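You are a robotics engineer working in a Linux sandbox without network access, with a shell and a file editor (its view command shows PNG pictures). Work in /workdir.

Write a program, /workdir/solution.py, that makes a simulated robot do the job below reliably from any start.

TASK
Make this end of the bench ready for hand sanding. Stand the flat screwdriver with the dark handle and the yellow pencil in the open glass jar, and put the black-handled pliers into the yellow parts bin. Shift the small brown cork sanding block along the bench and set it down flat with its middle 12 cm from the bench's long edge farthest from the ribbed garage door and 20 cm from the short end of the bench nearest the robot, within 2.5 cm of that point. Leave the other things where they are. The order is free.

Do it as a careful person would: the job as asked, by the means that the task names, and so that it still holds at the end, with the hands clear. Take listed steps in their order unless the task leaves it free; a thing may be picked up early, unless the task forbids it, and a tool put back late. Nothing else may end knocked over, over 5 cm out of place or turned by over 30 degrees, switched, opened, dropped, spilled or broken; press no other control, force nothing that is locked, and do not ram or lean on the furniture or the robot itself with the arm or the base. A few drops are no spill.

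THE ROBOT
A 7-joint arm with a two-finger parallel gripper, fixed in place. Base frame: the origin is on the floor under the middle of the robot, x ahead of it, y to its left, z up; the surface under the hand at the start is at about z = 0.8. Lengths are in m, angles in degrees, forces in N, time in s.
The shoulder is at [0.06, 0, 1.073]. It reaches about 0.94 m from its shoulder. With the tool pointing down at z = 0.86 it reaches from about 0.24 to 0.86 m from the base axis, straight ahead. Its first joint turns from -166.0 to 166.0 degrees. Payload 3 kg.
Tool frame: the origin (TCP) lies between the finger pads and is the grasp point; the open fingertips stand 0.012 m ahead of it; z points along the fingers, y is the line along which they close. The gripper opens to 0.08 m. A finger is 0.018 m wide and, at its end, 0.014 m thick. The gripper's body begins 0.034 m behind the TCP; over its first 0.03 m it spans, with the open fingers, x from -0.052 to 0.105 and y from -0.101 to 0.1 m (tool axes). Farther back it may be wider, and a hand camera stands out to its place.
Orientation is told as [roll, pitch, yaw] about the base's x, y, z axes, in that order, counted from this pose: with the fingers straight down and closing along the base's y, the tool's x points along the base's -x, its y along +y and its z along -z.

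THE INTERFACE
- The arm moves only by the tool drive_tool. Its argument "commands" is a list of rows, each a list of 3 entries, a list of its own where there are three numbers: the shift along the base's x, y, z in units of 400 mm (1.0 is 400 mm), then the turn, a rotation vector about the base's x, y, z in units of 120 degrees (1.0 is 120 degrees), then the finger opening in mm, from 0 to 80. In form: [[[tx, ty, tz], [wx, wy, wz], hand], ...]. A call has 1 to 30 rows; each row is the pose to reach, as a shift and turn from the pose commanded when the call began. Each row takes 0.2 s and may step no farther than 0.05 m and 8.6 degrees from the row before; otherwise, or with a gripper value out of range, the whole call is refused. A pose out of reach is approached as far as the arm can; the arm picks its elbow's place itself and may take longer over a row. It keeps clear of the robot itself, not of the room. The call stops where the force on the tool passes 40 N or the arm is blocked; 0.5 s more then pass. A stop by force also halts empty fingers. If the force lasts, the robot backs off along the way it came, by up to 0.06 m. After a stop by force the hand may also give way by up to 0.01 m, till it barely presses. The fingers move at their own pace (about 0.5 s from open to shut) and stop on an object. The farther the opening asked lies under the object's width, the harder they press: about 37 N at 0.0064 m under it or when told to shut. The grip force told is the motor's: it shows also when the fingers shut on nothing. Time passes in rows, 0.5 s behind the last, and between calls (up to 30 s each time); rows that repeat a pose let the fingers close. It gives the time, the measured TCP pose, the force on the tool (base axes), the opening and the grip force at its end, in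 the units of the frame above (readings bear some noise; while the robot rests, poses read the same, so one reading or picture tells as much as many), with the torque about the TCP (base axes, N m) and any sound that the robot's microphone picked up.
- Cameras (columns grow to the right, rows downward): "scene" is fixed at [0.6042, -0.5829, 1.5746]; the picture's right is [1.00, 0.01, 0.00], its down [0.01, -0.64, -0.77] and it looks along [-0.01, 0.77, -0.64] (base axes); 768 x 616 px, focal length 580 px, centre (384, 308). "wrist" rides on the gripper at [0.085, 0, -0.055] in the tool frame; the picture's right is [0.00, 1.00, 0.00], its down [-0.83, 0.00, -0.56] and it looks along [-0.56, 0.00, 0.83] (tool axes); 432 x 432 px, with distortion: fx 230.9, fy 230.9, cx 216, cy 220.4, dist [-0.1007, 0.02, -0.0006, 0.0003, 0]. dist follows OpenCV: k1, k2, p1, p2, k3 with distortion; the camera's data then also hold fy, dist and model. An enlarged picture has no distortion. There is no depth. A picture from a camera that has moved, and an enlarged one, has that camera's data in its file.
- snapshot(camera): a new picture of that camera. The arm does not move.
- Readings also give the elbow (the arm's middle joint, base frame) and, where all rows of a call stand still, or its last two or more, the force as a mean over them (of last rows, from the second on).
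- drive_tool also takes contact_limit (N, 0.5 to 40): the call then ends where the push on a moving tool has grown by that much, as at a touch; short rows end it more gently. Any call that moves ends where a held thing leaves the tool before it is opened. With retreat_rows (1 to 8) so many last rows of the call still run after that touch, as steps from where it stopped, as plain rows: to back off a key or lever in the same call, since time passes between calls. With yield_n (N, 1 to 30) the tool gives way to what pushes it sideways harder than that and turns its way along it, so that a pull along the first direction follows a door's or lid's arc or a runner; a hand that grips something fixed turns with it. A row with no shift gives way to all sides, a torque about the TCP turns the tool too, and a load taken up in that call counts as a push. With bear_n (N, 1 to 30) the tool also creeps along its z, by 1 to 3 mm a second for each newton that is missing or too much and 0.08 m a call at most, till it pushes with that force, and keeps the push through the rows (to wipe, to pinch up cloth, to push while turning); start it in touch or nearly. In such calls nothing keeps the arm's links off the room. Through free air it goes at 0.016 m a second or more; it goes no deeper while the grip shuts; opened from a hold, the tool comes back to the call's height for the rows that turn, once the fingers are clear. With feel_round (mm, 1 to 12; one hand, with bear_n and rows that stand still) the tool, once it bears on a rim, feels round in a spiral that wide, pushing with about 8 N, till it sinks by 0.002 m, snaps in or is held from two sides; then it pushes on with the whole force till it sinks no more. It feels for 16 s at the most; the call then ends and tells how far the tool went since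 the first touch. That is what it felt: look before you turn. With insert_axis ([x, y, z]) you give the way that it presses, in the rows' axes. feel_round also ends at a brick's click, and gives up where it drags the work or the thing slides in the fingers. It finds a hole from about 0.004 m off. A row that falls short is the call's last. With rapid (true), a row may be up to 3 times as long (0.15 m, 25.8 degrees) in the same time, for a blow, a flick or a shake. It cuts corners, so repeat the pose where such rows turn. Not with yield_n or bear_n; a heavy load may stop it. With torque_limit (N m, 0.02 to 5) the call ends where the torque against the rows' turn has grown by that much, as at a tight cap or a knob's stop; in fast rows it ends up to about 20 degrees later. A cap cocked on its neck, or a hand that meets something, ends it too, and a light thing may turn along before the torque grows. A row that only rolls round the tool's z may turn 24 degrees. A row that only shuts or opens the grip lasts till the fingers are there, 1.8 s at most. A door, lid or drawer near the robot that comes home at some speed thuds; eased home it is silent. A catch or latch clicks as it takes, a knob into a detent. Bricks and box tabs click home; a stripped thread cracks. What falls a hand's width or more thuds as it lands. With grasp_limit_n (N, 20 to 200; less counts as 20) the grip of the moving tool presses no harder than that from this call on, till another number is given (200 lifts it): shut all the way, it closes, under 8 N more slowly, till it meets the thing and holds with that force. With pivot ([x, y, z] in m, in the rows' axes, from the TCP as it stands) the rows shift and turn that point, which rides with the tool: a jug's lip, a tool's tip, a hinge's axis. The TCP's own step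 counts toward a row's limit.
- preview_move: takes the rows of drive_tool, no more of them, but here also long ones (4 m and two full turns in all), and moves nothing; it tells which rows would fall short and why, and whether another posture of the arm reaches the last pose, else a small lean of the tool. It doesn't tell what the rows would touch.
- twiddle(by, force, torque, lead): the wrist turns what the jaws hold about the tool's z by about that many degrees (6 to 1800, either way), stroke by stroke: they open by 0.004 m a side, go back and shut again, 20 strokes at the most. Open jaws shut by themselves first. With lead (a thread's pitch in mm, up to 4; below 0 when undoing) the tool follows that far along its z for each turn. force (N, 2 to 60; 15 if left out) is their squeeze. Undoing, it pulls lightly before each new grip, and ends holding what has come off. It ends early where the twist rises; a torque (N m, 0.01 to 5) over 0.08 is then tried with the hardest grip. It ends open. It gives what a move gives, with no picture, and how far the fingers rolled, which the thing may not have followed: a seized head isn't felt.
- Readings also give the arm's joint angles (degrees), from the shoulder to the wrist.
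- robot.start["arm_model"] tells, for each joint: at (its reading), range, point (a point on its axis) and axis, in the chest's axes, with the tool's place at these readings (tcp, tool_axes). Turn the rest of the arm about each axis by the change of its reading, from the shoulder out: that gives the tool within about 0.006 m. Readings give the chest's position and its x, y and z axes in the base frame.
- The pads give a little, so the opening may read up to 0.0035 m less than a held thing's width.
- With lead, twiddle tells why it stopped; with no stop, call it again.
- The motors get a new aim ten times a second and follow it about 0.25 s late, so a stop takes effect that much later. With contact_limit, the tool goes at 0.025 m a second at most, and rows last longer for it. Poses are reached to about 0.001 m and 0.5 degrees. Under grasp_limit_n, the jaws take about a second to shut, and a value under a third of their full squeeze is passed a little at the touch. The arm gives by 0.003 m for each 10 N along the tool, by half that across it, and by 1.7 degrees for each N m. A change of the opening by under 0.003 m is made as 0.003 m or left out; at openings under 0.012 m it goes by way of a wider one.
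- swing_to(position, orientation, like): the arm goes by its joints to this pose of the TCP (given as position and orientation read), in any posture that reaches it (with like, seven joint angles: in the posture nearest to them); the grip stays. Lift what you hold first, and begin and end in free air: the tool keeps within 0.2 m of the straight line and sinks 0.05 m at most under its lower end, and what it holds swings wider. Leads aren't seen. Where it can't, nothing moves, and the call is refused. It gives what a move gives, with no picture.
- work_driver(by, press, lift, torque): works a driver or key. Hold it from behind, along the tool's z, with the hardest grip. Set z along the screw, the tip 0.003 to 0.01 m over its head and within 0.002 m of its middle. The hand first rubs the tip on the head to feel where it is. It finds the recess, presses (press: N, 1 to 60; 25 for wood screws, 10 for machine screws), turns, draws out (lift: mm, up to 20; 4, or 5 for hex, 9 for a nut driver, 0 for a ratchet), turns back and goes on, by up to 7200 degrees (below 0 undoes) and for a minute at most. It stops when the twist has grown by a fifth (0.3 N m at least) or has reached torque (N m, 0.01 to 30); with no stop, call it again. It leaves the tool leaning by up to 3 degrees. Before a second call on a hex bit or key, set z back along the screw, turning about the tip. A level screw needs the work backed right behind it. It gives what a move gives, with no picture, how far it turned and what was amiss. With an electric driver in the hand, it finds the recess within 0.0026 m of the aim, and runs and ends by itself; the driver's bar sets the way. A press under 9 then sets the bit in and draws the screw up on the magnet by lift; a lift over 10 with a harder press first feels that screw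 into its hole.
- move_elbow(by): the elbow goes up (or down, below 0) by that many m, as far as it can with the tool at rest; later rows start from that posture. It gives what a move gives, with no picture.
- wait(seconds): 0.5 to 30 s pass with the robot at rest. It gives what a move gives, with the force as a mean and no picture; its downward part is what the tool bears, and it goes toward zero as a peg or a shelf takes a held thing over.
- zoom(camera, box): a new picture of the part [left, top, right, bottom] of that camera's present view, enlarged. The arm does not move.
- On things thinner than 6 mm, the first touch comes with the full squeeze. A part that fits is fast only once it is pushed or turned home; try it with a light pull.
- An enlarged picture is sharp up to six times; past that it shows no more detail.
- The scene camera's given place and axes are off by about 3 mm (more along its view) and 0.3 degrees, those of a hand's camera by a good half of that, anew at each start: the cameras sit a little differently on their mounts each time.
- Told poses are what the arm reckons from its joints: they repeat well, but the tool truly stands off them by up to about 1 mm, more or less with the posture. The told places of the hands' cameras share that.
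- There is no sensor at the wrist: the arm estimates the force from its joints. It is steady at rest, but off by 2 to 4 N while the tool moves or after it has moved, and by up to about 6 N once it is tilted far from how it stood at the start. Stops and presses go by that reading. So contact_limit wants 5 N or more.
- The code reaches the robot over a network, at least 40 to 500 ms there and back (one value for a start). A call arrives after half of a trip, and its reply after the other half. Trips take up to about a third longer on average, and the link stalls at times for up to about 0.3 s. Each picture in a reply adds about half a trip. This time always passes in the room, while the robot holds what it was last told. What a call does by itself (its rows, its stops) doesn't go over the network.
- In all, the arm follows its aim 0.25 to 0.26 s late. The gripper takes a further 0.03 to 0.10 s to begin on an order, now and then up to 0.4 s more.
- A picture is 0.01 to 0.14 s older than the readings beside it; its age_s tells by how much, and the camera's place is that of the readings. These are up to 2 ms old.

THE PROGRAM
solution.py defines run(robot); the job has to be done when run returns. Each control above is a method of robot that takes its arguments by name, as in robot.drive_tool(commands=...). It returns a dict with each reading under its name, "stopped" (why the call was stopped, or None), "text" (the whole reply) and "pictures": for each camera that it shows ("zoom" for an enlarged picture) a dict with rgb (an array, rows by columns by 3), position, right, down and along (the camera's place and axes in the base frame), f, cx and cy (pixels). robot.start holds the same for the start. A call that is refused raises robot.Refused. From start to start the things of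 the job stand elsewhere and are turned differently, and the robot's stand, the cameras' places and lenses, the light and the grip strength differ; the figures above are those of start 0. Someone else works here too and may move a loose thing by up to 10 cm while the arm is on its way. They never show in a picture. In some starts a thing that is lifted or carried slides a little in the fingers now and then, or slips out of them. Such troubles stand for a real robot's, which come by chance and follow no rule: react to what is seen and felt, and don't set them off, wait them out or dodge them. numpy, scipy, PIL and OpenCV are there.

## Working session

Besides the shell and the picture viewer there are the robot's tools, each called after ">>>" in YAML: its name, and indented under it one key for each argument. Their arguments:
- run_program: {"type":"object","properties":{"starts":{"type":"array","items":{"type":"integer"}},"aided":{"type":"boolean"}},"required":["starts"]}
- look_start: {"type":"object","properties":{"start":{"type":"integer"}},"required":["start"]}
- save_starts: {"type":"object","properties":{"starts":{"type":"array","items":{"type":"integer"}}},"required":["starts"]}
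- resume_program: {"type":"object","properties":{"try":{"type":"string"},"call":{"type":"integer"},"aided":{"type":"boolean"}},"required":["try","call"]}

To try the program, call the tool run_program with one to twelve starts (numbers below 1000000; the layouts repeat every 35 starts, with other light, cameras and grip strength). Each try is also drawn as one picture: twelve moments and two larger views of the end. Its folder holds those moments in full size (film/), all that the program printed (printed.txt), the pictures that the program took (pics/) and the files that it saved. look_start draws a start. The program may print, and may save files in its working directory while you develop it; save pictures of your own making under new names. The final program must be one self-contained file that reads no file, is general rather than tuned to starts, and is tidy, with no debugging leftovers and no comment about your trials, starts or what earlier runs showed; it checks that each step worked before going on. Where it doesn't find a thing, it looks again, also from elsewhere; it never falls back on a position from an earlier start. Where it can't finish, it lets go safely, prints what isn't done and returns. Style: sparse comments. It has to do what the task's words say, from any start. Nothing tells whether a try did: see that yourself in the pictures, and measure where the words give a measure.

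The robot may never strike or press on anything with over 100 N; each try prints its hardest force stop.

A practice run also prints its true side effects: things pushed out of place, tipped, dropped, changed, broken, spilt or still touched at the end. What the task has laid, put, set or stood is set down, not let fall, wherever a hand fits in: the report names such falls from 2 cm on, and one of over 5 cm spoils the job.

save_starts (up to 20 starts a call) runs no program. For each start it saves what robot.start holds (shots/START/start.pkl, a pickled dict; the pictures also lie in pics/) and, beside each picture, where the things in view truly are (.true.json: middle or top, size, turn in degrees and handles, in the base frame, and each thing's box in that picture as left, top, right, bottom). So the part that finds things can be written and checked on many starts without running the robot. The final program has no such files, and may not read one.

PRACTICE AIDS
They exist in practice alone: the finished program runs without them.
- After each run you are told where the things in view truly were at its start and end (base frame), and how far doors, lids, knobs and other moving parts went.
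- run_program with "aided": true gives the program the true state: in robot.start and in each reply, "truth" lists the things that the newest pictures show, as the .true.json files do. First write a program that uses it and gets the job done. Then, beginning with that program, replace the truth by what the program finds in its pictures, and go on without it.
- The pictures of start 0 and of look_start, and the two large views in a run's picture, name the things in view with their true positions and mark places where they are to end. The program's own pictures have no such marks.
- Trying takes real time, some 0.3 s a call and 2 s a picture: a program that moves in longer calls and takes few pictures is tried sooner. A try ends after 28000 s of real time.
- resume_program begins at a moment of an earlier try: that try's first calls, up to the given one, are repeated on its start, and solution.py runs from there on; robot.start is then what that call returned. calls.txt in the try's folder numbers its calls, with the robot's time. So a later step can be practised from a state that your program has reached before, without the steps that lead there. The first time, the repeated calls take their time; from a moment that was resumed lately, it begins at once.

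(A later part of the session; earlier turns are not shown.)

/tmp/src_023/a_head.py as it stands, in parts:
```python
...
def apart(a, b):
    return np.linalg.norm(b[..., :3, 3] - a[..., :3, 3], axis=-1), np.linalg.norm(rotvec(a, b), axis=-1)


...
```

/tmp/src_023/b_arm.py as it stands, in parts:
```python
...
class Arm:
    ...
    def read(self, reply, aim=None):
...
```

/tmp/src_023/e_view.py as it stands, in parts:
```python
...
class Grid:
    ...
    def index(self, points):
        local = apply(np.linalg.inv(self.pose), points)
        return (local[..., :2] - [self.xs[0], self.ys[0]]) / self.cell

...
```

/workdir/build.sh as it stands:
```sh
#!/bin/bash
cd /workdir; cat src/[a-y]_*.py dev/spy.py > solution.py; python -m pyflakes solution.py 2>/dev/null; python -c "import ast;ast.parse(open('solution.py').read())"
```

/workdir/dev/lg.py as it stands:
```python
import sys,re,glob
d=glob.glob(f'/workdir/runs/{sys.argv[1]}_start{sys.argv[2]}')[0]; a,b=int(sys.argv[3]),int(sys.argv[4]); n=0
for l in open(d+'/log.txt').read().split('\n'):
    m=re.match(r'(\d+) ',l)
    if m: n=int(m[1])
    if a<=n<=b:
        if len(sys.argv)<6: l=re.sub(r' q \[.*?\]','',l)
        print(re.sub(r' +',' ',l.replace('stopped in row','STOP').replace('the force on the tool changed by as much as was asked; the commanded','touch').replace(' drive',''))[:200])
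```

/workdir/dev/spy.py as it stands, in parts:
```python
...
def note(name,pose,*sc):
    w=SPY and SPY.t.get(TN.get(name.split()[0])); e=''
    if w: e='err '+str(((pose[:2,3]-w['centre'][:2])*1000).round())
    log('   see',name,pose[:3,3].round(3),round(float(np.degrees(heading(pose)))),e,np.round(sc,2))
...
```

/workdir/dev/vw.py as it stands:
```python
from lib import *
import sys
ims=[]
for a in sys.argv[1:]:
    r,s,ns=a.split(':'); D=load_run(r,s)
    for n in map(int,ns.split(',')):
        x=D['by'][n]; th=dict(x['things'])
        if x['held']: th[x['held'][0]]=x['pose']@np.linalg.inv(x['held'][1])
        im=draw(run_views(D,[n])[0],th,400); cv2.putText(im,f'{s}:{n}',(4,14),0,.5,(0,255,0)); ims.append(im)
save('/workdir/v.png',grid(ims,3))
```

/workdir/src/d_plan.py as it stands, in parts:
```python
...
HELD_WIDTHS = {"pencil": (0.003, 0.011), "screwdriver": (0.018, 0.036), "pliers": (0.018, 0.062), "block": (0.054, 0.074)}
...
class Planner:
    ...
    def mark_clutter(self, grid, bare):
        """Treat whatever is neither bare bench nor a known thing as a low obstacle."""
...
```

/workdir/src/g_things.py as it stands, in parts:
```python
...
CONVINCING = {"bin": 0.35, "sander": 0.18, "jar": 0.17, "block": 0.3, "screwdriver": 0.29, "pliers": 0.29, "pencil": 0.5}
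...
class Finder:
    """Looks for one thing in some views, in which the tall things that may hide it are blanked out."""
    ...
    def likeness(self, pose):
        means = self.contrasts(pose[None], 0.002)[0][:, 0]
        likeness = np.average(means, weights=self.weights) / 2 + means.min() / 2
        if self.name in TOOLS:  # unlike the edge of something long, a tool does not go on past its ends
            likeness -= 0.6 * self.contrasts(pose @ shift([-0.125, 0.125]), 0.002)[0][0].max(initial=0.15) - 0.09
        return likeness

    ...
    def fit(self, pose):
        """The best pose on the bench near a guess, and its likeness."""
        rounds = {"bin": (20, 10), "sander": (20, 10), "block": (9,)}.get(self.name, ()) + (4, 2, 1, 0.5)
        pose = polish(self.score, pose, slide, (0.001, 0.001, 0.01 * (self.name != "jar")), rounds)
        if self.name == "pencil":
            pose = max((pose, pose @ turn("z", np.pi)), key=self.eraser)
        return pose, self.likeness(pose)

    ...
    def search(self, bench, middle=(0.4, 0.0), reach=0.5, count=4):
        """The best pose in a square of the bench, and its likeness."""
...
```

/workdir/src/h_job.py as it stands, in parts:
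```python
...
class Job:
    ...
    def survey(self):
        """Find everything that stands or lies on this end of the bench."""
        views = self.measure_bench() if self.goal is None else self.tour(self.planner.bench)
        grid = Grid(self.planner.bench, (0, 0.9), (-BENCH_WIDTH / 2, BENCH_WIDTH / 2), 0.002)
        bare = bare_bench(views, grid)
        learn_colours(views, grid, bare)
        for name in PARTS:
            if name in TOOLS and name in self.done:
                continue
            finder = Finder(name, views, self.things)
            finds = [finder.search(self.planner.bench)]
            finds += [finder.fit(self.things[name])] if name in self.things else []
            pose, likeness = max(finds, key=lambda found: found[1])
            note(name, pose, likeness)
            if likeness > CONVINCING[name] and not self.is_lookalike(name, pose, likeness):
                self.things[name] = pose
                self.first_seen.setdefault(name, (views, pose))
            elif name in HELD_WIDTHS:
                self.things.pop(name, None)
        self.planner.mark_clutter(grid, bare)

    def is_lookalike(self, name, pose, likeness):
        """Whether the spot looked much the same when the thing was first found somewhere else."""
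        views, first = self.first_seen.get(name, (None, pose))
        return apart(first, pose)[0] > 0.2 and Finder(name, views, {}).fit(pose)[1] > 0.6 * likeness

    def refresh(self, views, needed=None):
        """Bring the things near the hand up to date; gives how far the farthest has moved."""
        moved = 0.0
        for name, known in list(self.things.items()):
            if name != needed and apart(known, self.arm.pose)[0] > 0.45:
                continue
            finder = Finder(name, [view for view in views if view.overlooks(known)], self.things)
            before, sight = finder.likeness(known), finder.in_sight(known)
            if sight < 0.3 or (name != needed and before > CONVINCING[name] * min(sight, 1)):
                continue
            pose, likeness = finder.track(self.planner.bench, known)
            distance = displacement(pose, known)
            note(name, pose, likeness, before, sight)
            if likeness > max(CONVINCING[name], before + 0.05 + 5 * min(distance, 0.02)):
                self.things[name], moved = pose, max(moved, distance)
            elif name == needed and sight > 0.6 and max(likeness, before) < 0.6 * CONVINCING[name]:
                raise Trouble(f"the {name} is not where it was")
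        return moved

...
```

View /workdir/v.png

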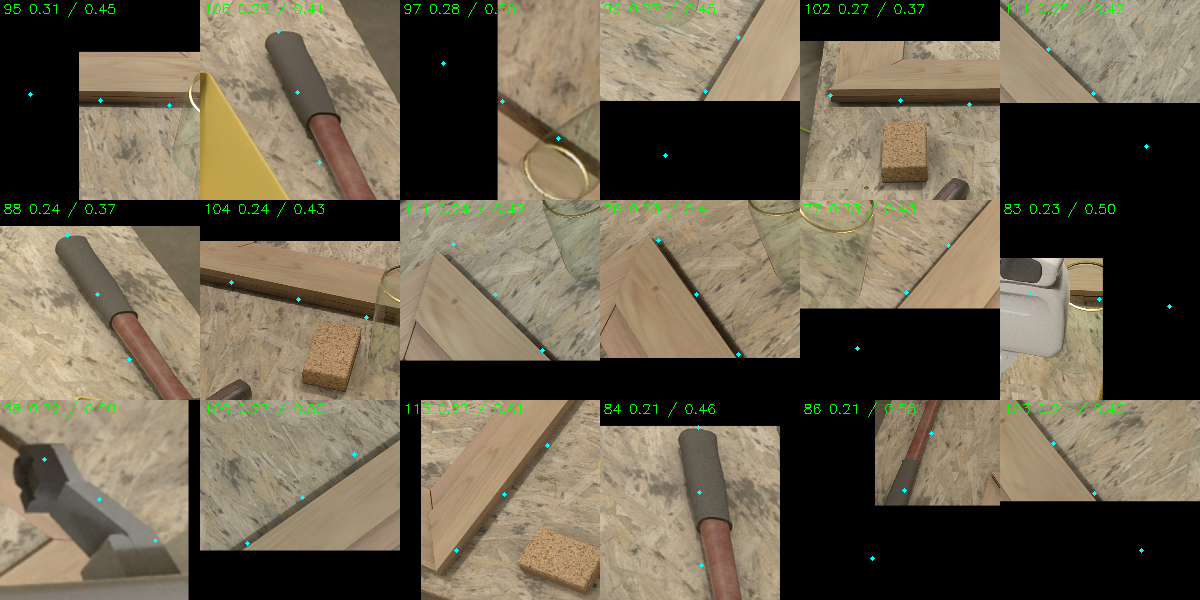

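```bash
cd /workdir && python - <<'EOF'
p='src/h_job.py'; s=open(p).read()
a=s.index('            finds = [finder.search(self.planner.bench)]'); b=s.index('    def refresh(self')
s=s[:a]+'''            finds = [finder.search(self.planner.bench)]
            finds += [finder.fit(self.things[name])] if name in self.things else []
            note(name, *max(finds, key=lambda found: found[1]))
            finds = [(pose, likeness) for pose, likeness in finds
                     if likeness > CONVINCING[name] and not self.is_lookalike(name, pose, likeness)]
            if finds:
                self.things[name] = max(finds, key=lambda found: found[1])[0]
                self.first_seen.setdefault(name, (views, self.things[name]))
            elif name in HELD_WIDTHS:
                self.things.pop(name, None)
        self.planner.mark_clutter(grid, bare)

    def is_lookalike(self, name, pose, likeness):
        """Whether the spot looked much the same when the thing was first found somewhere else."""
        views, first = self.first_seen.get(name, (None, pose))
        return apart(first, pose)[0] > 0.2 and Finder(name, views, {}).likeness(pose) > 0.45 * likeness

'''+s[b:]
open(p,'w').write(s)
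EOF
./build.sh; cat runs/*/printed.txt | grep -E "^(pencil|pliers|screwdriver|block):" | sed 's/[0-9.]//g' | cut -c1-90 | sort | uniq -c | sort -rn | head -30; grep -h "left the tool" runs/*/log.txt | sed 's/q \[[^]]*\]//' | cut -c1-140
```

```text
     13 screwdriver: cannot see the screwdriver in the jar
      9 screwdriver: found no way to bring the screwdriver into the jar
      9 block: found no way to bring the block to its place
      7 screwdriver: could not get the fingers round the screwdriver
      6 screwdriver: the hand did not get to its place: it found no way there; nothing moved
      6 pliers: the pliers slipped out of the fingers
      6 pliers: the hand did not get to its place: it found no way there; nothing moved
      6 pencil: the hand did not get to its place: it found no way there; nothing moved
      5 screwdriver: the screwdriver slipped out of the fingers
      4 pliers: cannot find the pliers
      2 pliers: the pliers is not where it was
      2 pliers: the pliers cannot be brought into the bin as it is held
      2 pliers: found no room to set the pliers down
      2 pencil: the pencil slipped out of the fingers
      1 screwdriver: cannot find the screwdriver
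      1 pliers: the pliers did not go down into the bin
      1 pliers: could not get the fingers round the pliers
      1 pencil: found no room to set the pencil down
      1 block: the block met something on its way down
      1 block: found no room to set the block down
55 drive 118.1 [0.615, -0.018, 0.917]  F -1.1 op 0.0 pencil t90 inhand [-57.  -2. 102.] stopped in row 5: the held thing left the tool; the 
137 drive 367.5 [0.632, 0.375, 1.052]  F -0.1 op 0.0 pliers t109 inhand [ 54. -24. 222.] stopped in row 12: the held thing left the tool; th
111 drive 217.7 [0.141, -0.351, 0.916]  F -0.1 op 0.0 pliers t1 inhand [-26. -11. 119.] stopped in row 5: the held thing left the tool; the 
126 drive 255.5 [0.831, 0.381, 1.07]  F 0.8 op 0.0 pliers t179 inhand [-128.   50.  225.] stopped in row 4: the held thing left the tool; th
146 drive 284.3 [0.156, 0.687, 0.898]  F -1.9 op 0.0 screwdriver t5 inhand [ 52.  -2. 102.] stopped in row 4: the held thing left the tool; 
57 drive 104.8 [0.023, 0.399, 0.982]  F 0.6 op 0.0 pliers t1 inhand [-120.    7.  126.] stopped in row 8: the held thing left the tool; the 
147 drive 273.4 [0.543, 0.029, 0.904]  F -1.0 op 0.0215 screwdriver t5 inhand [ 22.  -4. 117.] stopped in row 4: the held thing left the too
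55 drive 111.1 [0.611, -0.017, 0.899]  F 1.3 op 0.0 pencil t90 inhand [-29.  -1. 105.] stopped in row 4: the held thing left the tool; the c
86 drive 158.0 [0.152, 0.481, 1.082]  F -2.6 op 0.0 pliers t138 inhand [-44. -19. 207.] stopped in row 13: the held thing left the tool; the
114 drive 219.2 [0.13, 0.355, 0.959]  F -1.7 op 0.0 pliers t175 inhand [-107.    3.  105.] stopped in row 7: the held thing left the tool; t
170 drive 329.1 [0.159, 0.59, 0.904]  F -3.2 op 0.0 screwdriver t3 inhand [ 16.   2. 114.] stopped in row 4: the held thing left the tool; t
198 drive 388.1 [0.162, 0.595, 0.926]  F -1.3 op 0.0 screwdriver t5 inhand [  4.  -4. 133.] stopped in row 6: the held thing left the tool; 
293 drive 563.1 [0.166, 0.6, 0.93]  F -2.7 op 0.0 screwdriver t104 inhand [  4.  52. 134.] stopped in row 5: the held thing left the tool; t
```

>>> run_program:
  starts: [116,117,118,119,120,121,122,123,124,125,126,127]

```text
start 116: the program ran to its end; ended at 358 s after 167 calls; force stops 0; side effects: none; picture: runs/028_start116/film.png
truly, at the start (base frame, m): flat screwdriver middle [0.527, -0.012, 0.813], turned -78.0 degrees; brush jar middle [0.471, 0.249, 0.879], turned 39.0 degrees; pencil middle [0.587, 0.105, 0.804], turned -32.0 degrees; pliers middle [0.674, -0.256, 0.808], turned 92.0 degrees; parts bin middle [0.723, 0.293, 0.862], turned -71.0 degrees; sanding block middle [0.425, -0.094, 0.815], turned -45.0 degrees; bench top top [0.092, 0.785, 0.8], turned -45.0 degrees; long mitred rail middle [0.387, 0.339, 0.819], turned 43.0 degrees; picture frame middle [0.262, 0.482, 0.806], turned -45.0 degrees
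truly, at the end (base frame, m): flat screwdriver middle [0.472, 0.249, 0.903], turned -23.0 degrees; brush jar middle [0.471, 0.249, 0.879], turned 39.0 degrees; pencil middle [0.463, 0.249, 0.871], turned 93.0 degrees; parts bin middle [0.723, 0.293, 0.862], turned -71.0 degrees; sanding block middle [0.6, -0.149, 0.815], turned 135.0 degrees; bench top top [0.092, 0.785, 0.8], turned -45.0 degrees; sheet sander switch middle [0.809, -0.057, 0.969], slid to 0.0 (shut 0.0, open 0.01); rear paper clamp middle [0.794, -0.129, 0.819], turned to -0.0 degrees (shut 0.0, open 70.0); sheet sander middle [0.81, -0.066, 0.883], turned 97.0 degrees; front paper clamp middle [0.771, 0.05, 0.819], turned to -0.0 degrees (shut 0.0, open 70.0)
truly, parts that move: front paper clamp turns from 0 (shut) to 70 (open) degrees: -0 at the start, -0 to -0 on the way, -0 at the end; sheet sander switch slides from 0 (shut) to 10 (open) mm: 0 at the start, 0 to 0 on the way, 0 at the end; rear paper clamp turns from 0 (shut) to 70 (open) degrees: -0 at the start, -0 to -0 on the way, -0 at the end

start 117: the program ran to its end; ended at 338 s after 162 calls; force stops 0; side effects: bench pliers was dropped, not set down; pliers was let fall 5 cm into its place; picture: runs/028_start117/film.png
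truly, at the start (base frame, m): flat screwdriver middle [0.619, -0.114, 0.813], turned 147.0 degrees; brush jar middle [0.819, -0.418, 0.879], turned -29.0 degrees; pencil middle [0.659, -0.239, 0.804], turned -167.0 degrees; pliers middle [0.421, -0.017, 0.808], turned 95.0 degrees; parts bin middle [0.557, -0.668, 0.862], turned 85.0 degrees; sanding block middle [0.799, -0.178, 0.815], turned -180.0 degrees; bench top top [1.49, -0.37, 0.8], turned -180.0 degrees; sheet sander switch middle [0.387, -0.281, 0.969], slid to 0.0 (shut 0.0, open 0.01); sheet sander middle [0.38, -0.275, 0.883], turned -38.0 degrees
truly, at the end (base frame, m): flat screwdriver middle [0.82, -0.416, 0.903], turned 26.0 degrees; brush jar middle [0.819, -0.418, 0.879], turned -29.0 degrees; pencil middle [0.841, -0.419, 0.876], turned -91.0 degrees; parts bin middle [0.557, -0.668, 0.862], turned 85.0 degrees; sanding block middle [0.472, -0.069, 0.815], turned 180.0 degrees; rear paper clamp middle [0.347, -0.22, 0.819], turned to -0.0 degrees (shut 0.0, open 70.0); sheet sander middle [0.38, -0.275, 0.883], turned -38.0 degrees; front paper clamp middle [0.49, -0.331, 0.819], turned to -0.0 degrees (shut 0.0, open 70.0)
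truly, parts that move: sheet sander switch slides from 0 (shut) to 10 (open) mm: 0 at the start, 0 to 0 on the way, 0 at the end; front paper clamp turns from 0 (shut) to 70 (open) degrees: -0 at the start, -0 to -0 on the way, -0 at the end; rear paper clamp turns from 0 (shut) to 70 (open) degrees: -0 at the start, -0 to -0 on the way, -0 at the end

start 118: the program ran to its end; ended at 305 s after 162 calls; force stops 0; side effects: none; picture: runs/028_start118/film.png
truly, at the start (base frame, m): flat screwdriver middle [0.597, -0.012, 0.813], turned -78.0 degrees; brush jar middle [0.643, 0.33, 0.879], turned -158.0 degrees; pencil middle [0.658, 0.105, 0.804], turned -32.0 degrees; pliers middle [0.695, -0.287, 0.808], turned -32.0 degrees; parts bin middle [0.878, 0.272, 0.862], turned -44.0 degrees; sanding block middle [0.502, 0.202, 0.815], turned -45.0 degrees
truly, at the end (base frame, m): flat screwdriver middle [0.644, 0.33, 0.904], turned -54.0 degrees; brush jar middle [0.643, 0.33, 0.879], turned -158.0 degrees; pencil middle [0.635, 0.332, 0.871], turned 116.0 degrees; pliers middle [0.868, 0.272, 0.812], turned -159.0 degrees; parts bin middle [0.877, 0.272, 0.862], turned -44.0 degrees; sanding block middle [0.672, -0.147, 0.815], turned -45.0 degrees; sheet sander switch middle [0.879, -0.058, 0.969], slid to 0.0 (shut 0.0, open 0.01); rear paper clamp middle [0.864, -0.129, 0.819], turned to -0.0 degrees (shut 0.0, open 70.0); sheet sander middle [0.88, -0.067, 0.883], turned 97.0 degrees; front paper clamp middle [0.842, 0.05, 0.819], turned to -0.0 degrees (shut 0.0, open 70.0)
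truly, parts that move: sheet sander switch slides from 0 (shut) to 10 (open) mm: 0 at the start, 0 to 0 on the way, 0 at the end; rear paper clamp turns from 0 (shut) to 70 (open) degrees: -0 at the start, -0 to -0 on the way, -0 at the end; front paper clamp turns from 0 (shut) to 70 (open) degrees: -0 at the start, -0 to -0 on the way, -0 at the end

start 119: the program ran to its end; ended at 341 s after 162 calls; force stops 0; side effects: none; picture: runs/028_start119/film.png
truly, at the start (base frame, m): flat screwdriver middle [0.42, 0.235, 0.813], turned -78.0 degrees; brush jar middle [0.434, 0.482, 0.879], turned -134.0 degrees; pencil middle [0.481, 0.352, 0.804], turned -32.0 degrees; pliers middle [0.544, -0.009, 0.808], turned 175.0 degrees; parts bin middle [0.605, 0.559, 0.862], turned -145.0 degrees; sanding block middle [0.273, 0.412, 0.815], turned -45.0 degrees; long mitred rail middle [0.281, 0.586, 0.819], turned 43.0 degrees; sheet sander switch middle [0.703, 0.19, 0.969], slid to 0.0 (shut 0.0, open 0.01)
truly, at the end (base frame, m): flat screwdriver middle [0.435, 0.482, 0.904], turned -10.0 degrees; brush jar middle [0.434, 0.482, 0.879], turned -134.0 degrees; pencil middle [0.435, 0.482, 0.864], turned 129.0 degrees; pliers middle [0.593, 0.578, 0.812], turned -60.0 degrees; parts bin middle [0.605, 0.559, 0.862], turned -145.0 degrees; sanding block middle [0.496, 0.098, 0.815], turned -45.0 degrees; bench top top [-0.014, 1.032, 0.8], turned -45.0 degrees; sheet sander switch middle [0.703, 0.19, 0.969], slid to 0.0 (shut 0.0, open 0.01); rear paper clamp middle [0.687, 0.118, 0.819], turned to -0.0 degrees (shut 0.0, open 70.0); sheet sander middle [0.704, 0.181, 0.883], turned 97.0 degrees; front paper clamp middle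 [0.665, 0.298, 0.819], turned to -0.0 degrees (shut 0.0, open 70.0)
truly, parts that move: sheet sander switch slides from 0 (shut) to 10 (open) mm: 0 at the start, 0 to 0 on the way, 0 at the end; front paper clamp turns from 0 (shut) to 70 (open) degrees: -0 at the start, -0 to -0 on the way, -0 at the end; rear paper clamp turns from 0 (shut) to 70 (open) degrees: -0 at the start, -0 to -0 on the way, -0 at the end

start 120: the program ran to its end; ended at 347 s after 160 calls; force stops 0; side effects: none; picture: runs/028_start120/film.png
truly, at the start (base frame, m): flat screwdriver middle [0.414, 0.319, 0.813], turned -123.0 degrees; brush jar middle [0.755, 0.48, 0.879], turned -118.0 degrees; pencil middle [0.539, 0.359, 0.804], turned -77.0 degrees; pliers middle [0.373, 0.038, 0.808], turned 120.0 degrees; parts bin middle [0.872, 0.199, 0.862], turned -29.0 degrees; sanding block middle [0.327, 0.518, 0.815], turned -90.0 degrees; sheet sander switch middle [0.581, 0.087, 0.969], slid to 0.0 (shut 0.0, open 0.01); sheet sander middle [0.575, 0.08, 0.883], turned 52.0 degrees; rear paper clamp middle [0.52, 0.047, 0.819], turned to -0.0 degrees (shut 0.0, open 70.0); front paper clamp middle [0.631, 0.19, 0.819], turned to -0.0 degrees (shut 0.0, open 70.0)
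truly, at the end (base frame, m): flat screwdriver middle [0.754, 0.481, 0.903], turned 86.0 degrees; brush jar middle [0.755, 0.48, 0.879], turned -118.0 degrees; pencil middle [0.764, 0.482, 0.872], turned -60.0 degrees; pliers middle [0.877, 0.229, 0.812], turned -117.0 degrees; parts bin middle [0.873, 0.202, 0.862], turned -29.0 degrees; sanding block middle [0.368, 0.171, 0.815], turned -90.0 degrees; sheet sander switch middle [0.581, 0.087, 0.969], slid to 0.0 (shut 0.0, open 0.01); rear paper clamp middle [0.52, 0.047, 0.819], turned to -0.0 degrees (shut 0.0, open 70.0); sheet sander middle [0.575, 0.08, 0.883], turned 52.0 degrees; front paper clamp middle [0.631, 0.19, 0.819], turned to -0.0 degrees (shut 0.0, open 70.0)
truly, parts that move: sheet sander switch slides from 0 (shut) to 10 (open) mm: 0 at the start, 0 to 0 on the way, 0 at the end; rear paper clamp turns from 0 (shut) to 70 (open) degrees: -0 at the start, -0 to -0 on the way, -0 at the end; front paper clamp turns from 0 (shut) to 70 (open) degrees: -0 at the start, -0 to -0 on the way, -0 at the end

start 121: the program ran to its end; ended at 550 s after 296 calls; force stops 0; side effects: none; picture: runs/028_start121/film.png
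truly, at the start (base frame, m): flat screwdriver middle [0.376, -0.208, 0.813], turned -168.0 degrees; brush jar middle [0.718, -0.3, 0.879], turned -115.0 degrees; pencil middle [0.494, -0.269, 0.804], turned -122.0 degrees; pliers middle [0.157, -0.394, 0.808], turned 29.0 degrees; parts bin middle [0.723, -0.597, 0.862], turned 34.0 degrees; sanding block middle [0.488, -0.085, 0.815], turned -135.0 degrees; sheet sander switch middle [0.331, -0.49, 0.969], slid to 0.0 (shut 0.0, open 0.01); sheet sander middle [0.322, -0.492, 0.883], turned 7.0 degrees; rear paper clamp middle [0.259, -0.475, 0.819], turned to -0.0 degrees (shut 0.0, open 70.0); front paper clamp middle [0.439, -0.453, 0.819], turned to -0.0 degrees (shut 0.0, open 70.0)
truly, at the end (base frame, m): flat screwdriver middle [0.718, -0.301, 0.904], turned -110.0 degrees; brush jar middle [0.718, -0.3, 0.879], turned -115.0 degrees; pencil middle [0.727, -0.301, 0.872], turned -46.0 degrees; pliers middle [0.718, -0.605, 0.812], turned 146.0 degrees; parts bin middle [0.723, -0.597, 0.862], turned 34.0 degrees; sanding block middle [0.24, -0.283, 0.815], turned 45.0 degrees; sheet sander switch middle [0.331, -0.49, 0.969], slid to 0.0 (shut 0.0, open 0.01); rear paper clamp middle [0.259, -0.475, 0.819], turned to -0.0 degrees (shut 0.0, open 70.0); sheet sander middle [0.322, -0.492, 0.883], turned 7.0 degrees; front paper clamp middle [0.439, -0.453, 0.819], turned to -0.0 degrees (shut 0.0, open 70.0)
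truly, parts that move: sheet sander switch slides from 0 (shut) to 10 (open) mm: 0 at the start, 0 to 0 on the way, 0 at the end; rear paper clamp turns from 0 (shut) to 70 (open) degrees: -0 at the start, -0 to -0 on the way, -0 at the end; front paper clamp turns from 0 (shut) to 70 (open) degrees: -0 at the start, -0 to -0 on the way, -0 at the end
pliers: the pliers met something on its way down
block: the block slipped out of the fingers
block: the block slipped out of the fingers

start 122: the program ran to its end; ended at 365 s after 189 calls; force stops 0; side effects: none; picture: runs/028_start122/film.png
truly, at the start (base frame, m): flat screwdriver middle [0.214, 0.519, 0.813], turned -123.0 degrees; brush jar middle [0.489, 0.666, 0.879], turned -100.0 degrees; pencil middle [0.339, 0.559, 0.804], turned -77.0 degrees; pliers middle [0.139, 0.315, 0.808], turned 42.0 degrees; parts bin middle [0.738, 0.434, 0.862], turned -45.0 degrees; sanding block middle [0.275, 0.739, 0.815], turned -90.0 degrees; sheet sander switch middle [0.381, 0.287, 0.969], slid to 0.0 (shut 0.0, open 0.01); sheet sander middle [0.375, 0.28, 0.883], turned 52.0 degrees
truly, at the end (base frame, m): flat screwdriver middle [0.489, 0.667, 0.904], turned 127.0 degrees; brush jar middle [0.489, 0.666, 0.879], turned -100.0 degrees; pencil middle [0.496, 0.673, 0.872], turned -37.0 degrees; pliers middle [0.725, 0.414, 0.812], turned 47.0 degrees; parts bin middle [0.738, 0.434, 0.862], turned -45.0 degrees; sanding block middle [0.169, 0.372, 0.815], turned -89.0 degrees; rear paper clamp middle [0.32, 0.247, 0.819], turned to -0.0 degrees (shut 0.0, open 70.0); sheet sander middle [0.375, 0.28, 0.883], turned 52.0 degrees; front paper clamp middle [0.431, 0.39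, 0.819], turned to -0.0 degrees (shut 0.0, open 70.0)
truly, parts that move: sheet sander switch slides from 0 (shut) to 10 (open) mm: 0 at the start, 0 to 0 on the way, 0 at the end; front paper clamp turns from 0 (shut) to 70 (open) degrees: -0 at the start, -0 to -0 on the way, -0 at the end; rear paper clamp turns from 0 (shut) to 70 (open) degrees: -0 at the start, -0 to -0 on the way, -0 at the end

start 123: the program ran to its end; ended at 387 s after 192 calls; force stops 0; side effects: none; picture: runs/028_start123/film.png
truly, at the start (base frame, m): flat screwdriver middle [0.42, 0.094, 0.813], turned -78.0 degrees; brush jar middle [0.534, 0.412, 0.879], turned -153.0 degrees; pencil middle [0.481, 0.211, 0.804], turned -32.0 degrees; pliers middle [0.506, -0.118, 0.808], turned -166.0 degrees; parts bin middle [0.833, 0.382, 0.862], turned -74.0 degrees; sanding block middle [0.303, 0.252, 0.815], turned -45.0 degrees; bench top top [-0.014, 0.891, 0.8], turned -45.0 degrees; sheet sander switch middle [0.703, 0.049, 0.969], slid to 0.0 (shut 0.0, open 0.01)
truly, at the end (base frame, m): flat screwdriver middle [0.533, 0.413, 0.903], turned 143.0 degrees; brush jar middle [0.534, 0.412, 0.879], turned -153.0 degrees; pencil middle [0.527, 0.41, 0.871], turned -180.0 degrees; pliers middle [0.834, 0.39, 0.812], turned -166.0 degrees; parts bin middle [0.833, 0.382, 0.863], turned -74.0 degrees; sanding block middle [0.493, -0.041, 0.815], turned 135.0 degrees; bench top top [-0.014, 0.891, 0.8], turned -45.0 degrees; sheet sander switch middle [0.703, 0.049, 0.969], slid to 0.0 (shut 0.0, open 0.01); rear paper clamp middle [0.688, -0.023, 0.819], turned to -0.0 degrees (shut 0.0, open 70.0); sheet sander middle [0.704, 0.04, 0.883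], turned 97.0 degrees; front paper clamp middle [0.665, 0.156, 0.819], turned to -0.0 degrees (shut 0.0, open 70.0)
truly, parts that move: sheet sander switch slides from 0 (shut) to 10 (open) mm: 0 at the start, 0 to 0 on the way, 0 at the end; rear paper clamp turns from 0 (shut) to 70 (open) degrees: -0 at the start, -0 to -0 on the way, -0 at the end; front paper clamp turns from 0 (shut) to 70 (open) degrees: -0 at the start, -0 to -0 on the way, -0 at the end

start 124: the program ran to its end; ended at 303 s after 165 calls; force stops 0; side effects: none; picture: runs/028_start124/film.png
truly, at the start (base frame, m): flat screwdriver middle [0.589, 0.216, 0.813], turned -168.0 degrees; brush jar middle [0.904, 0.033, 0.879], turned 123.0 degrees; pencil middle [0.706, 0.156, 0.804], turned -122.0 degrees; pliers middle [0.385, 0.126, 0.808], turned -132.0 degrees; parts bin middle [0.805, -0.228, 0.862], turned 132.0 degrees; sanding block middle [0.771, 0.322, 0.815], turned -135.0 degrees; bench top top [1.386, 0.651, 0.8], turned -135.0 degrees
truly, at the end (base frame, m): flat screwdriver middle [0.903, 0.033, 0.904], turned 141.0 degrees; brush jar middle [0.904, 0.033, 0.879], turned 123.0 degrees; pencil middle [0.912, 0.027, 0.872], turned -106.0 degrees; pliers middle [0.801, -0.225, 0.812], turned -135.0 degrees; parts bin middle [0.804, -0.228, 0.862], turned 132.0 degrees; sanding block middle [0.454, 0.144, 0.815], turned -134.0 degrees; sheet sander switch middle [0.543, -0.066, 0.969], slid to 0.0 (shut 0.0, open 0.01); rear paper clamp middle [0.472, -0.051, 0.819], turned to -0.0 degrees (shut 0.0, open 70.0); sheet sander middle [0.534, -0.067, 0.883], turned 7.0 degrees; front paper clamp middle [0.651, -0.029, 0.819],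 turned to -0.0 degrees (shut 0.0, open 70.0)
truly, parts that move: sheet sander switch slides from 0 (shut) to 10 (open) mm: 0 at the start, 0 to 0 on the way, 0 at the end; front paper clamp turns from 0 (shut) to 70 (open) degrees: -0 at the start, -0 to -0 on the way, -0 at the end; rear paper clamp turns from 0 (shut) to 70 (open) degrees: -0 at the start, -0 to -0 on the way, -0 at the end
pliers: the pliers slipped out of the fingers

start 125: the program ran to its end; ended at 369 s after 182 calls; force stops 0; side effects: none; picture: runs/028_start125/film.png
truly, at the start (base frame, m): flat screwdriver middle [0.381, 0.414, 0.813], turned -33.0 degrees; brush jar middle [0.163, 0.586, 0.879], turned 98.0 degrees; pencil middle [0.341, 0.539, 0.804], turned 13.0 degrees; pliers middle [0.653, 0.29, 0.808], turned 171.0 degrees; parts bin middle [0.37, 0.78, 0.862], turned 0.0 degrees; sanding block middle [0.182, 0.403, 0.815], turned 0.0 degrees; long mitred rail middle [0.035, 0.563, 0.819], turned 88.0 degrees
truly, at the end (base frame, m): flat screwdriver middle [0.163, 0.588, 0.904], turned 24.0 degrees; brush jar middle [0.163, 0.586, 0.879], turned 98.0 degrees; pencil middle [0.16, 0.587, 0.865], turned 167.0 degrees; pliers middle [0.364, 0.791, 0.812], turned -119.0 degrees; parts bin middle [0.369, 0.778, 0.862], turned 0.0 degrees; sanding block middle [0.529, 0.371, 0.815], turned 179.0 degrees; sheet sander switch middle [0.613, 0.581, 0.969], slid to 0.0 (shut 0.0, open 0.01); rear paper clamp middle [0.653, 0.52, 0.819], turned to -0.0 degrees (shut 0.0, open 70.0); sheet sander middle [0.62, 0.575, 0.883], turned 142.0 degrees; front paper clamp middle [0.51, 0.631, 0.819], turned to -0.0 degrees (shut 0.0, open 70.0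)
truly, parts that move: sheet sander switch slides from 0 (shut) to 10 (open) mm: 0 at the start, 0 to 0 on the way, 0 at the end; front paper clamp turns from 0 (shut) to 70 (open) degrees: -0 at the start, -0 to -0 on the way, -0 at the end; rear paper clamp turns from 0 (shut) to 70 (open) degrees: -0 at the start, -0 to -0 on the way, -0 at the end

start 126: the program ran to its end; ended at 465 s after 220 calls; force stops 0; side effects: none; picture: runs/028_start126/film.png
truly, at the start (base frame, m): flat screwdriver middle [0.414, 0.019, 0.813], turned -123.0 degrees; brush jar middle [0.8, 0.182, 0.879], turned 149.0 degrees; pencil middle [0.539, 0.059, 0.804], turned -77.0 degrees; pliers middle [0.303, -0.247, 0.808], turned -116.0 degrees; parts bin middle [0.908, -0.076, 0.862], turned -16.0 degrees; sanding block middle [0.395, 0.193, 0.815], turned -90.0 degrees; sheet sander switch middle [0.581, -0.213, 0.969], slid to 0.0 (shut 0.0, open 0.01); sheet sander middle [0.575, -0.22, 0.883], turned 52.0 degrees; rear paper clamp middle [0.52, -0.253, 0.819], turned to -0.0 degrees (shut 0.0, open 70.0)
truly, at the end (base frame, m): flat screwdriver middle [0.799, 0.182, 0.904], turned 168.0 degrees; brush jar middle [0.8, 0.182, 0.879], turned 149.0 degrees; pencil middle [0.801, 0.191, 0.872], turned 2.0 degrees; pliers middle [0.919, -0.056, 0.812], turned -115.0 degrees; parts bin middle [0.908, -0.076, 0.862], turned -16.0 degrees; sanding block middle [0.369, -0.131, 0.815], turned 90.0 degrees; bench top top [0.67, 0.89, 0.8], turned -90.0 degrees; sheet sander switch middle [0.581, -0.213, 0.969], slid to 0.0 (shut 0.0, open 0.01); rear paper clamp middle [0.52, -0.253, 0.819], turned to -0.0 degrees (shut 0.0, open 70.0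); sheet sander middle [0.575, -0.22, 0.883], turned 52.0 degrees; front paper clamp middle [0.631, -0.11, 0.819], turned to -0.0 degrees (shut 0.0, open 70.0)
truly, parts that move: sheet sander switch slides from 0 (shut) to 10 (open) mm: 0 at the start, 0 to 0 on the way, 0 at the end; rear paper clamp turns from 0 (shut) to 70 (open) degrees: -0 at the start, -0 to -0 on the way, -0 at the end; front paper clamp turns from 0 (shut) to 70 (open) degrees: -0 at the start, -0 to -0 on the way, -0 at the end
screwdriver: the screwdriver slipped out of the fingers
screwdriver: the screwdriver slipped out of the fingers
block: the block slipped out of the fingers

start 127: the program ran to its end; ended at 402 s after 194 calls; force stops 0; side effects: none; picture: runs/028_start127/film.png
truly, at the start (base frame, m): flat screwdriver middle [0.518, 0.357, 0.813], turned -168.0 degrees; brush jar middle [0.796, 0.161, 0.879], turned 154.0 degrees; pencil middle [0.635, 0.297, 0.804], turned -122.0 degrees; pliers middle [0.305, 0.307, 0.808], turned -134.0 degrees; parts bin middle [0.733, -0.105, 0.862], turned -38.0 degrees; sanding block middle [0.635, 0.477, 0.815], turned -135.0 degrees; bench top top [1.315, 0.792, 0.8], turned -135.0 degrees
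truly, at the end (base frame, m): flat screwdriver middle [0.796, 0.16, 0.903], turned -87.0 degrees; brush jar middle [0.796, 0.161, 0.879], turned 155.0 degrees; pencil middle [0.803, 0.164, 0.871], turned -100.0 degrees; pliers middle [0.732, -0.1, 0.812], turned -122.0 degrees; parts bin middle [0.733, -0.105, 0.862], turned -38.0 degrees; sanding block middle [0.383, 0.284, 0.815], turned -135.0 degrees; sheet sander switch middle [0.473, 0.075, 0.969], slid to 0.0 (shut 0.0, open 0.01); rear paper clamp middle [0.401, 0.09, 0.819], turned to -0.0 degrees (shut 0.0, open 70.0); sheet sander middle [0.464, 0.074, 0.883], turned 7.0 degrees; front paper clamp middle [0.58, 0.112, 0.819], turned to -0.0 degrees (shut 0.0, open 70.0)
truly, parts that move: sheet sander switch slides from 0 (shut) to 10 (open) mm: 0 at the start, 0 to 0 on the way, 0 at the end; front paper clamp turns from 0 (shut) to 70 (open) degrees: -0 at the start, -0 to -0 on the way, -0 at the end; rear paper clamp turns from 0 (shut) to 70 (open) degrees: -0 at the start, -0 to -0 on the way, -0 at the end
pliers: the pliers slipped out of the fingers
```

```bash
cd /workdir/dev && python sum.py 028 | cut -c1-330; python lg.py 028 117 86 108 q
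```

```text
028_start116 SURVEY T:pen L T:pen P {60 [35 -0 53] 45 -> [34 -0 56] 46} (g1 l1) C 0.71 T:pli P {95 [45 0 52] 42 -> [40 0 55] 46} (g5 l1) {101 [40 0 55] 46 -> [45 0 51] 40} C 2.90 T:scr P (g1 l2) {131 [73 -0 23] 18 -> [75 -0 20] 18} C 0.56 T:blo L  cpu 42 MB 233
028_start117 SURVEY T:pen L T:pen P (g2 l0) C 0.66 0.7 T:pli P (g7 l2) C 3.55 T:scr P (g2 l1) C 0.52 T:blo L  cpu 38 MB 232
028_start118 SURVEY T:pen L {31 [-0 0 9] 0 -> [-5 0 7] 1} T:pen P (g1 l1) C 0.77 T:pli {88 [-63 -0 24] 165 -> [-62  0 23] 167} P (g7 l1) {97 [-62  0 23] 167 -> [-63 -0 16] 174} C 4.09 T:scr P (g1 l1) C 0.54 T:blo L  cpu 36 MB 231
028_start119 SURVEY T:pen {28 [-30  0 10] -0 -> [-30  0 13] -4} L T:pen P (g1 l0) C 0.74 T:pli P (g8 l1) {96 [-66  0  6] 180 -> [-65 -0  1] -175} C 9.49 T:scr P (g1 l4) {127 [72 -0 22] 18 -> [78 -0 23] 17} C 0.64 T:blo L  cpu 35 MB 229
028_start120 SURVEY T:pen P (g3 l1) C 0.79 T:pli L T:pli P {90 [63 -0 24] 15 -> [63 -0 21] 14} (g8 l2) C 5.02 T:scr P (g1 l1) C 0.61 T:blo L  cpu 38 MB 233
028_start121 SURVEY T:pen L T:pen P (g1 l0) C 0.64 0.64 T:pli L 
    !!102 PRINT pliers: the pliers met something on its way down
    ASIDE L {113 [64 0 33] 20 -> [-13  0 71] 97} SURVEY T:pli P (g9 l13) C 0.65 3.86 T:scr P (g1 l1) C 0.38 T:blo 
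    ##222  op 0.0  stopped in row 5: the held thing left the tool; the commanded pose is now the measured one 
    
    !!223 PRINT block: the block slipped out of the fingers
    ASIDE SURVEY T:blo 
    ##252  op 0.0  stopped in row 8: the held thing left the tool; the commanded pose is now the measured one 
    
    !!253 PRINT block: the block slipped out of the fingers
    ASIDE SURVEY T:blo L  cpu 64 MB 278
028_start122 SURVEY T:pen L T:pen P (g1 l1) C 0.81 T:pli L T:pli P (g6 l1) C 3.94 T:scr P (g1 l4) C 0.63 T:blo L  cpu 47 MB 229
028_start123 SURVEY T:pen L T:pen P (g1 l1) C 0.77 T:pli L T:pli P (g7 l1) C 4.13 T:scr P (g1 l2) C 0.23 0.45 T:blo L  cpu 45 MB 230
028_start124 SURVEY T:pen P (g4 l1) C 0.77 T:pli 
    ##57  op 0.0  stopped in row 3: the held thing left the tool; the commanded pose is now the measured one 
    
    !!58 PRINT pliers: the pliers slipped out of the fingers
    ASIDE SURVEY T:pli P (g6 l1) C 1.17 5.45 T:scr P {124 [64 -0 41] 33 -> [65 -0 39] 33} (g1 l0) C 0.37 T:blo L  cpu 52 MB 240
028_start125 SURVEY T:pen L {43 [-1 0 10] -0 -> [-5 0 8] -0} T:pen P (g2 l0) C 0.66 0.73 T:pli P (g6 l14) C 4.00 T:scr P (g1 l1) C 0.42 T:blo L  cpu 45 MB 303
028_start126 SURVEY T:pen {28 [45 0 43] 32 -> [44 0 45] 34} P (g2 l1) C 0.72 T:pli P (g8 l1) {69 [54 -0 41] 30 -> [61 -0 32] 19} C 3.26 T:scr 
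    ##89  op 0.0  stopped in row 9: the held thing left the tool; the commanded pose is now the measured one 
    
    !!90 PRINT screwdriver: the screwdriver slipped out of the fingers
    ASIDE SURVEY T:scr 
    ##116  op 0.0  stopped in row 4: the held thing left the tool; the commanded pose is now the measured one 
    
    !!117 PRINT screwdriver: the screwdriver slipped out of the fingers
    ASIDE SURVEY T:scr P (g1 l3) C 0.65 T:blo 
    ##175  op 0.0  stopped in row 4: the held thing left the tool; the commanded pose is now the measured one 
    
    !!176 PRINT block: the block slipped out of the fingers
    ASIDE SURVEY T:blo L  cpu 69 MB 263
028_start127 SURVEY T:pen L T:pen P (g1 l1) C 0.61 0.56 T:pli 
    ##88  op 0.0  stopped in row 3: the held thing left the tool; the commanded pose is now the measured one 
    
    ##89  op 0.0  stopped in row 1: the held thing left the tool; the commanded pose is now the measured one 
    
    !!89 PRINT pliers: the pliers slipped out of the fingers
    ASIDE SURVEY T:pli {117 [45 0 53] 42 -> [42 0 55] 45} P (g5 l1) C 4.33 T:scr P (g1 l1) C 0.5 0.55 T:blo L  cpu 56 MB 249
87 189.3 [0.42, -0.084, 0.815] q [-15, 7, 1, 156, 34, 26, 39] F -0.5 op 0.0541 
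88 190.8 [0.42, -0.084, 0.834] q [-15, 3, 0, 157, 30, 28, 42] F -3.7 op 0.0541 
89 194.4 [0.42, -0.084, 1.098] q [-18, -29, -1, 143, 14, 73, 60] F -1.6 op 0.0541 
 hold pliers [63. -0. 25.] 15 -> [63. -0. 25.] 15
== put_in cpu 30
92 201.5 [0.576, -0.671, 1.104] q [-45, 46, -19, 57, 40, 55, -52] F -0.7 op 0.0541 
 see bin [ 0.556 -0.669 0.8 ] 175 [0.54 0.52 1.59]
 hold pliers [63. -0. 25.] 15 -> [63. -0. 25.] 15
95 205.2 [0.576, -0.671, 0.972] q [-46, 51, -14, 66, 45, 42, -60] F -1.6 op 0.0541 
96 207.2 [0.577, -0.671, 0.946] q [-46, 53, -13, 66, 46, 40, -62] F -0.5 op 0.0541 
97 213.3 [0.602, -0.68, 0.915] q [-47, 62, -13, 54, 44, 41, -58] F 0.0 op 0.0541 STOP 25: touch po 
98 214.9 [0.602, -0.68, 0.916] q [-47, 62, -13, 54, 44, 41, -58] F -0.6 op 0.0541 
 put pliers: cost 0.0066 left 0.002
 see bin [ 0.558 -0.666 0.8 ] 175 [0.59 0.48 0.96]
 hold pliers [63. -0. 25.] 15 -> [63. -0. 25.] 15
101 218.1 [0.602, -0.68, 0.916] q [-47, 62, -13, 54, 44, 41, -58] F 1.7 op 0.0663 
102 219.5 [0.602, -0.68, 0.932] q [-47, 61, -13, 54, 44, 42, -57] F 0.9 op 0.0663 
103 221.2 [0.602, -0.68, 0.996] q [-46, 56, -14, 53, 41, 48, -54] F 0.8 op 0.0663 
== confirm pliers cpu 31
 dark share 3.55
== take screwdriver cpu 31
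106 228.4 [0.683, -0.156, 0.994] q [-1, 31, -18, 86, 13, 80, 11] F 0.0 op 0.0502 
 see screwdriver [ 0.621 -0.114 0.812] 147 [0.5 0.52 2.09]
```

```bash
cd /workdir/dev && python vw.py 028:117:93,99,100 028:121:95,96,112; python lg.py 028 121 84 125; cat rel.py
```

```text
86 164.9 [0.09, -0.423, 0.816] F 3.3 op 0.0564 
87 167.1 [0.09, -0.422, 0.835] F -1.0 op 0.0545 
88 170.5 [0.09, -0.422, 1.101] F -3.2 op 0.0538 
 hold pliers [64. 0. 33.] 20 -> [64. 0. 33.] 20
== lay cpu 30
91 174.9 [0.188, -0.353, 1.101] F -2.6 op 0.0538 
 hold pliers [64. 0. 33.] 20 -> [64. 0. 33.] 20
94 182.0 [0.188, -0.353, 0.969] F -0.6 op 0.0528 STOP 9: touch pos 
95 183.4 [0.188, -0.353, 0.969] F -0.7 op 0.0528 
96 184.9 [0.188, -0.352, 0.988] F -0.6 op 0.0528 
97 186.7 [0.188, -0.352, 1.102] F -1.3 op 0.0528 
98 188.2 [0.156, -0.33, 1.101] F -0.2 op 0.0528 
 hold pliers [64. 0. 33.] 20 -> [64. 0. 33.] 20
101 195.2 [0.156, -0.329, 0.969] F 1.3 op 0.0528 STOP 9: touch pos 
102 196.7 [0.156, -0.33, 0.969] F -0.7 op 0.0528 
PRINT pliers: the pliers met something on its way down
== put_aside cpu 31
== lay cpu 31
103 198.1 [0.156, -0.33, 0.988] F -0.5 op 0.0528 
104 199.9 [0.156, -0.329, 1.102] F -1.1 op 0.0528 
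105 201.4 [0.105, -0.369, 1.102] F -1.1 op 0.0528 
 hold pliers [64. 0. 33.] 20 -> [64. 0. 33.] 20
108 208.5 [0.106, -0.369, 0.969] F -0.8 op 0.0528 STOP 9: touch pos 
109 209.9 [0.106, -0.369, 0.969] F -0.9 op 0.0528 
110 211.4 [0.106, -0.369, 0.988] F -1.8 op 0.0528 
111 213.3 [0.106, -0.368, 1.102] F -1.6 op 0.0528 
112 220.0 [0.23, -0.332, 1.102] F -2.1 op 0.0521 
113 222.1 [0.26, -0.322, 1.102] F -1.1 op 0.0521 
 see screwdriver [ 0.376 -0.207 0.812] -168 [0.46 0.27 1.07]
 hold pliers [64. 0. 33.] 20 -> [-13. 0. 71.] 97
116 225.3 [0.26, -0.323, 1.119] F -2.2 op 0.0521 
117 226.2 [0.26, -0.322, 1.136] F -2.4 op 0.0521 
118 228.2 [0.123, -0.373, 1.136] F -1.7 op 0.0521 
 hold pliers [-13. 0. 71.] 97 -> [-13. 0. 71.] 97
121 236.2 [0.123, -0.372, 0.974] F -1.5 op 0.0521 
122 242.1 [0.165, -0.358, 0.96] F 3.8 op 0.0521 STOP 26: touch po 
123 243.5 [0.164, -0.357, 0.96] F 4.0 op 0.0521 
124 250.1 [0.208, -0.342, 0.925] F 0.3 op 0.0518 
125 256.8 [0.241, -0.33, 0.878] F -1.0 op 0.0518 
from lib import *
import sys
# belief about the pliers at release
for d in sorted(sum([glob.glob(f'/workdir/runs/{p}*') for p in sys.argv[1:]],[])):
    r,s=d.split('/')[-1].split('_start')
    try: D=pickle.load(open(d+'/pics.pkl','rb'))
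    except Exception: continue
    P=[x for x in D['pics'] if x['held'] and x['held'][0]=='pliers' and 'bin' in x['things']]
    P=[x for x in P if x['pose'][2,3]<1.0 and apart(x['pose'],x['things']['bin'])[0]<.25]
    if not P: continue
    x=P[-1]; p=x['pose']@np.linalg.inv(x['held'][1]); nose=apply(p,[(PLIERS.reach,0,0)])[0]; nb=apply(np.linalg.inv(x['things']['bin']),nose[None])[0]
    t=x['truth'].get('pliers'); H=apply(np.linalg.inv(x['things']['bin'])@x['pose'],hand_points(x['opening']))
    print(r,s,x['n'],'slope %.0f roll %.0f'%(np.degrees(np.arcsin(-p[2,0])),np.degrees(np.arcsin(p[2,1]))),'centre z %.0f'%((p[2,3]-.812)*1000),'nose',(nb*1000).round(),t and ('true z %.0f tilt %s'%((t['centre'][2]-.812)*1000,t['tilt'])))Traceback (most recent call last):
  File "/workdir/dev/vw.py", line 7, in <module>
    x=D['by'][n]; th=dict(x['things'])
      ~~~~~~~^^^
KeyError: 95
```

View /workdir/v.png

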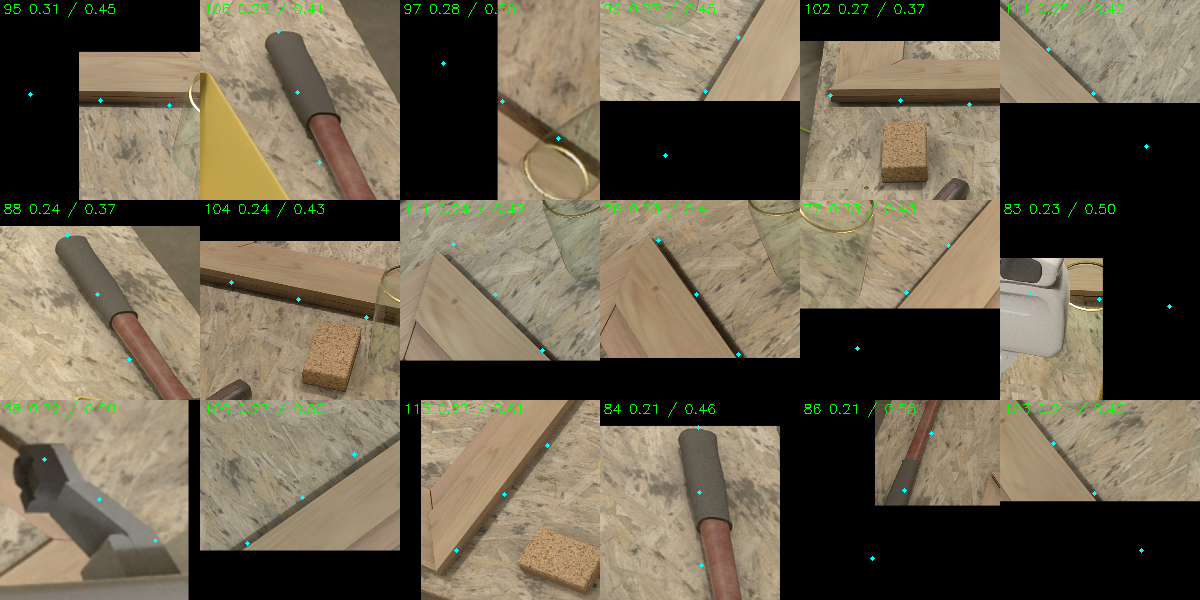

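```bash
cd /workdir/dev && python vw.py 028:117:94,99,100 028:121:89,90,93,100,107,115
```

```text
(no output)
```

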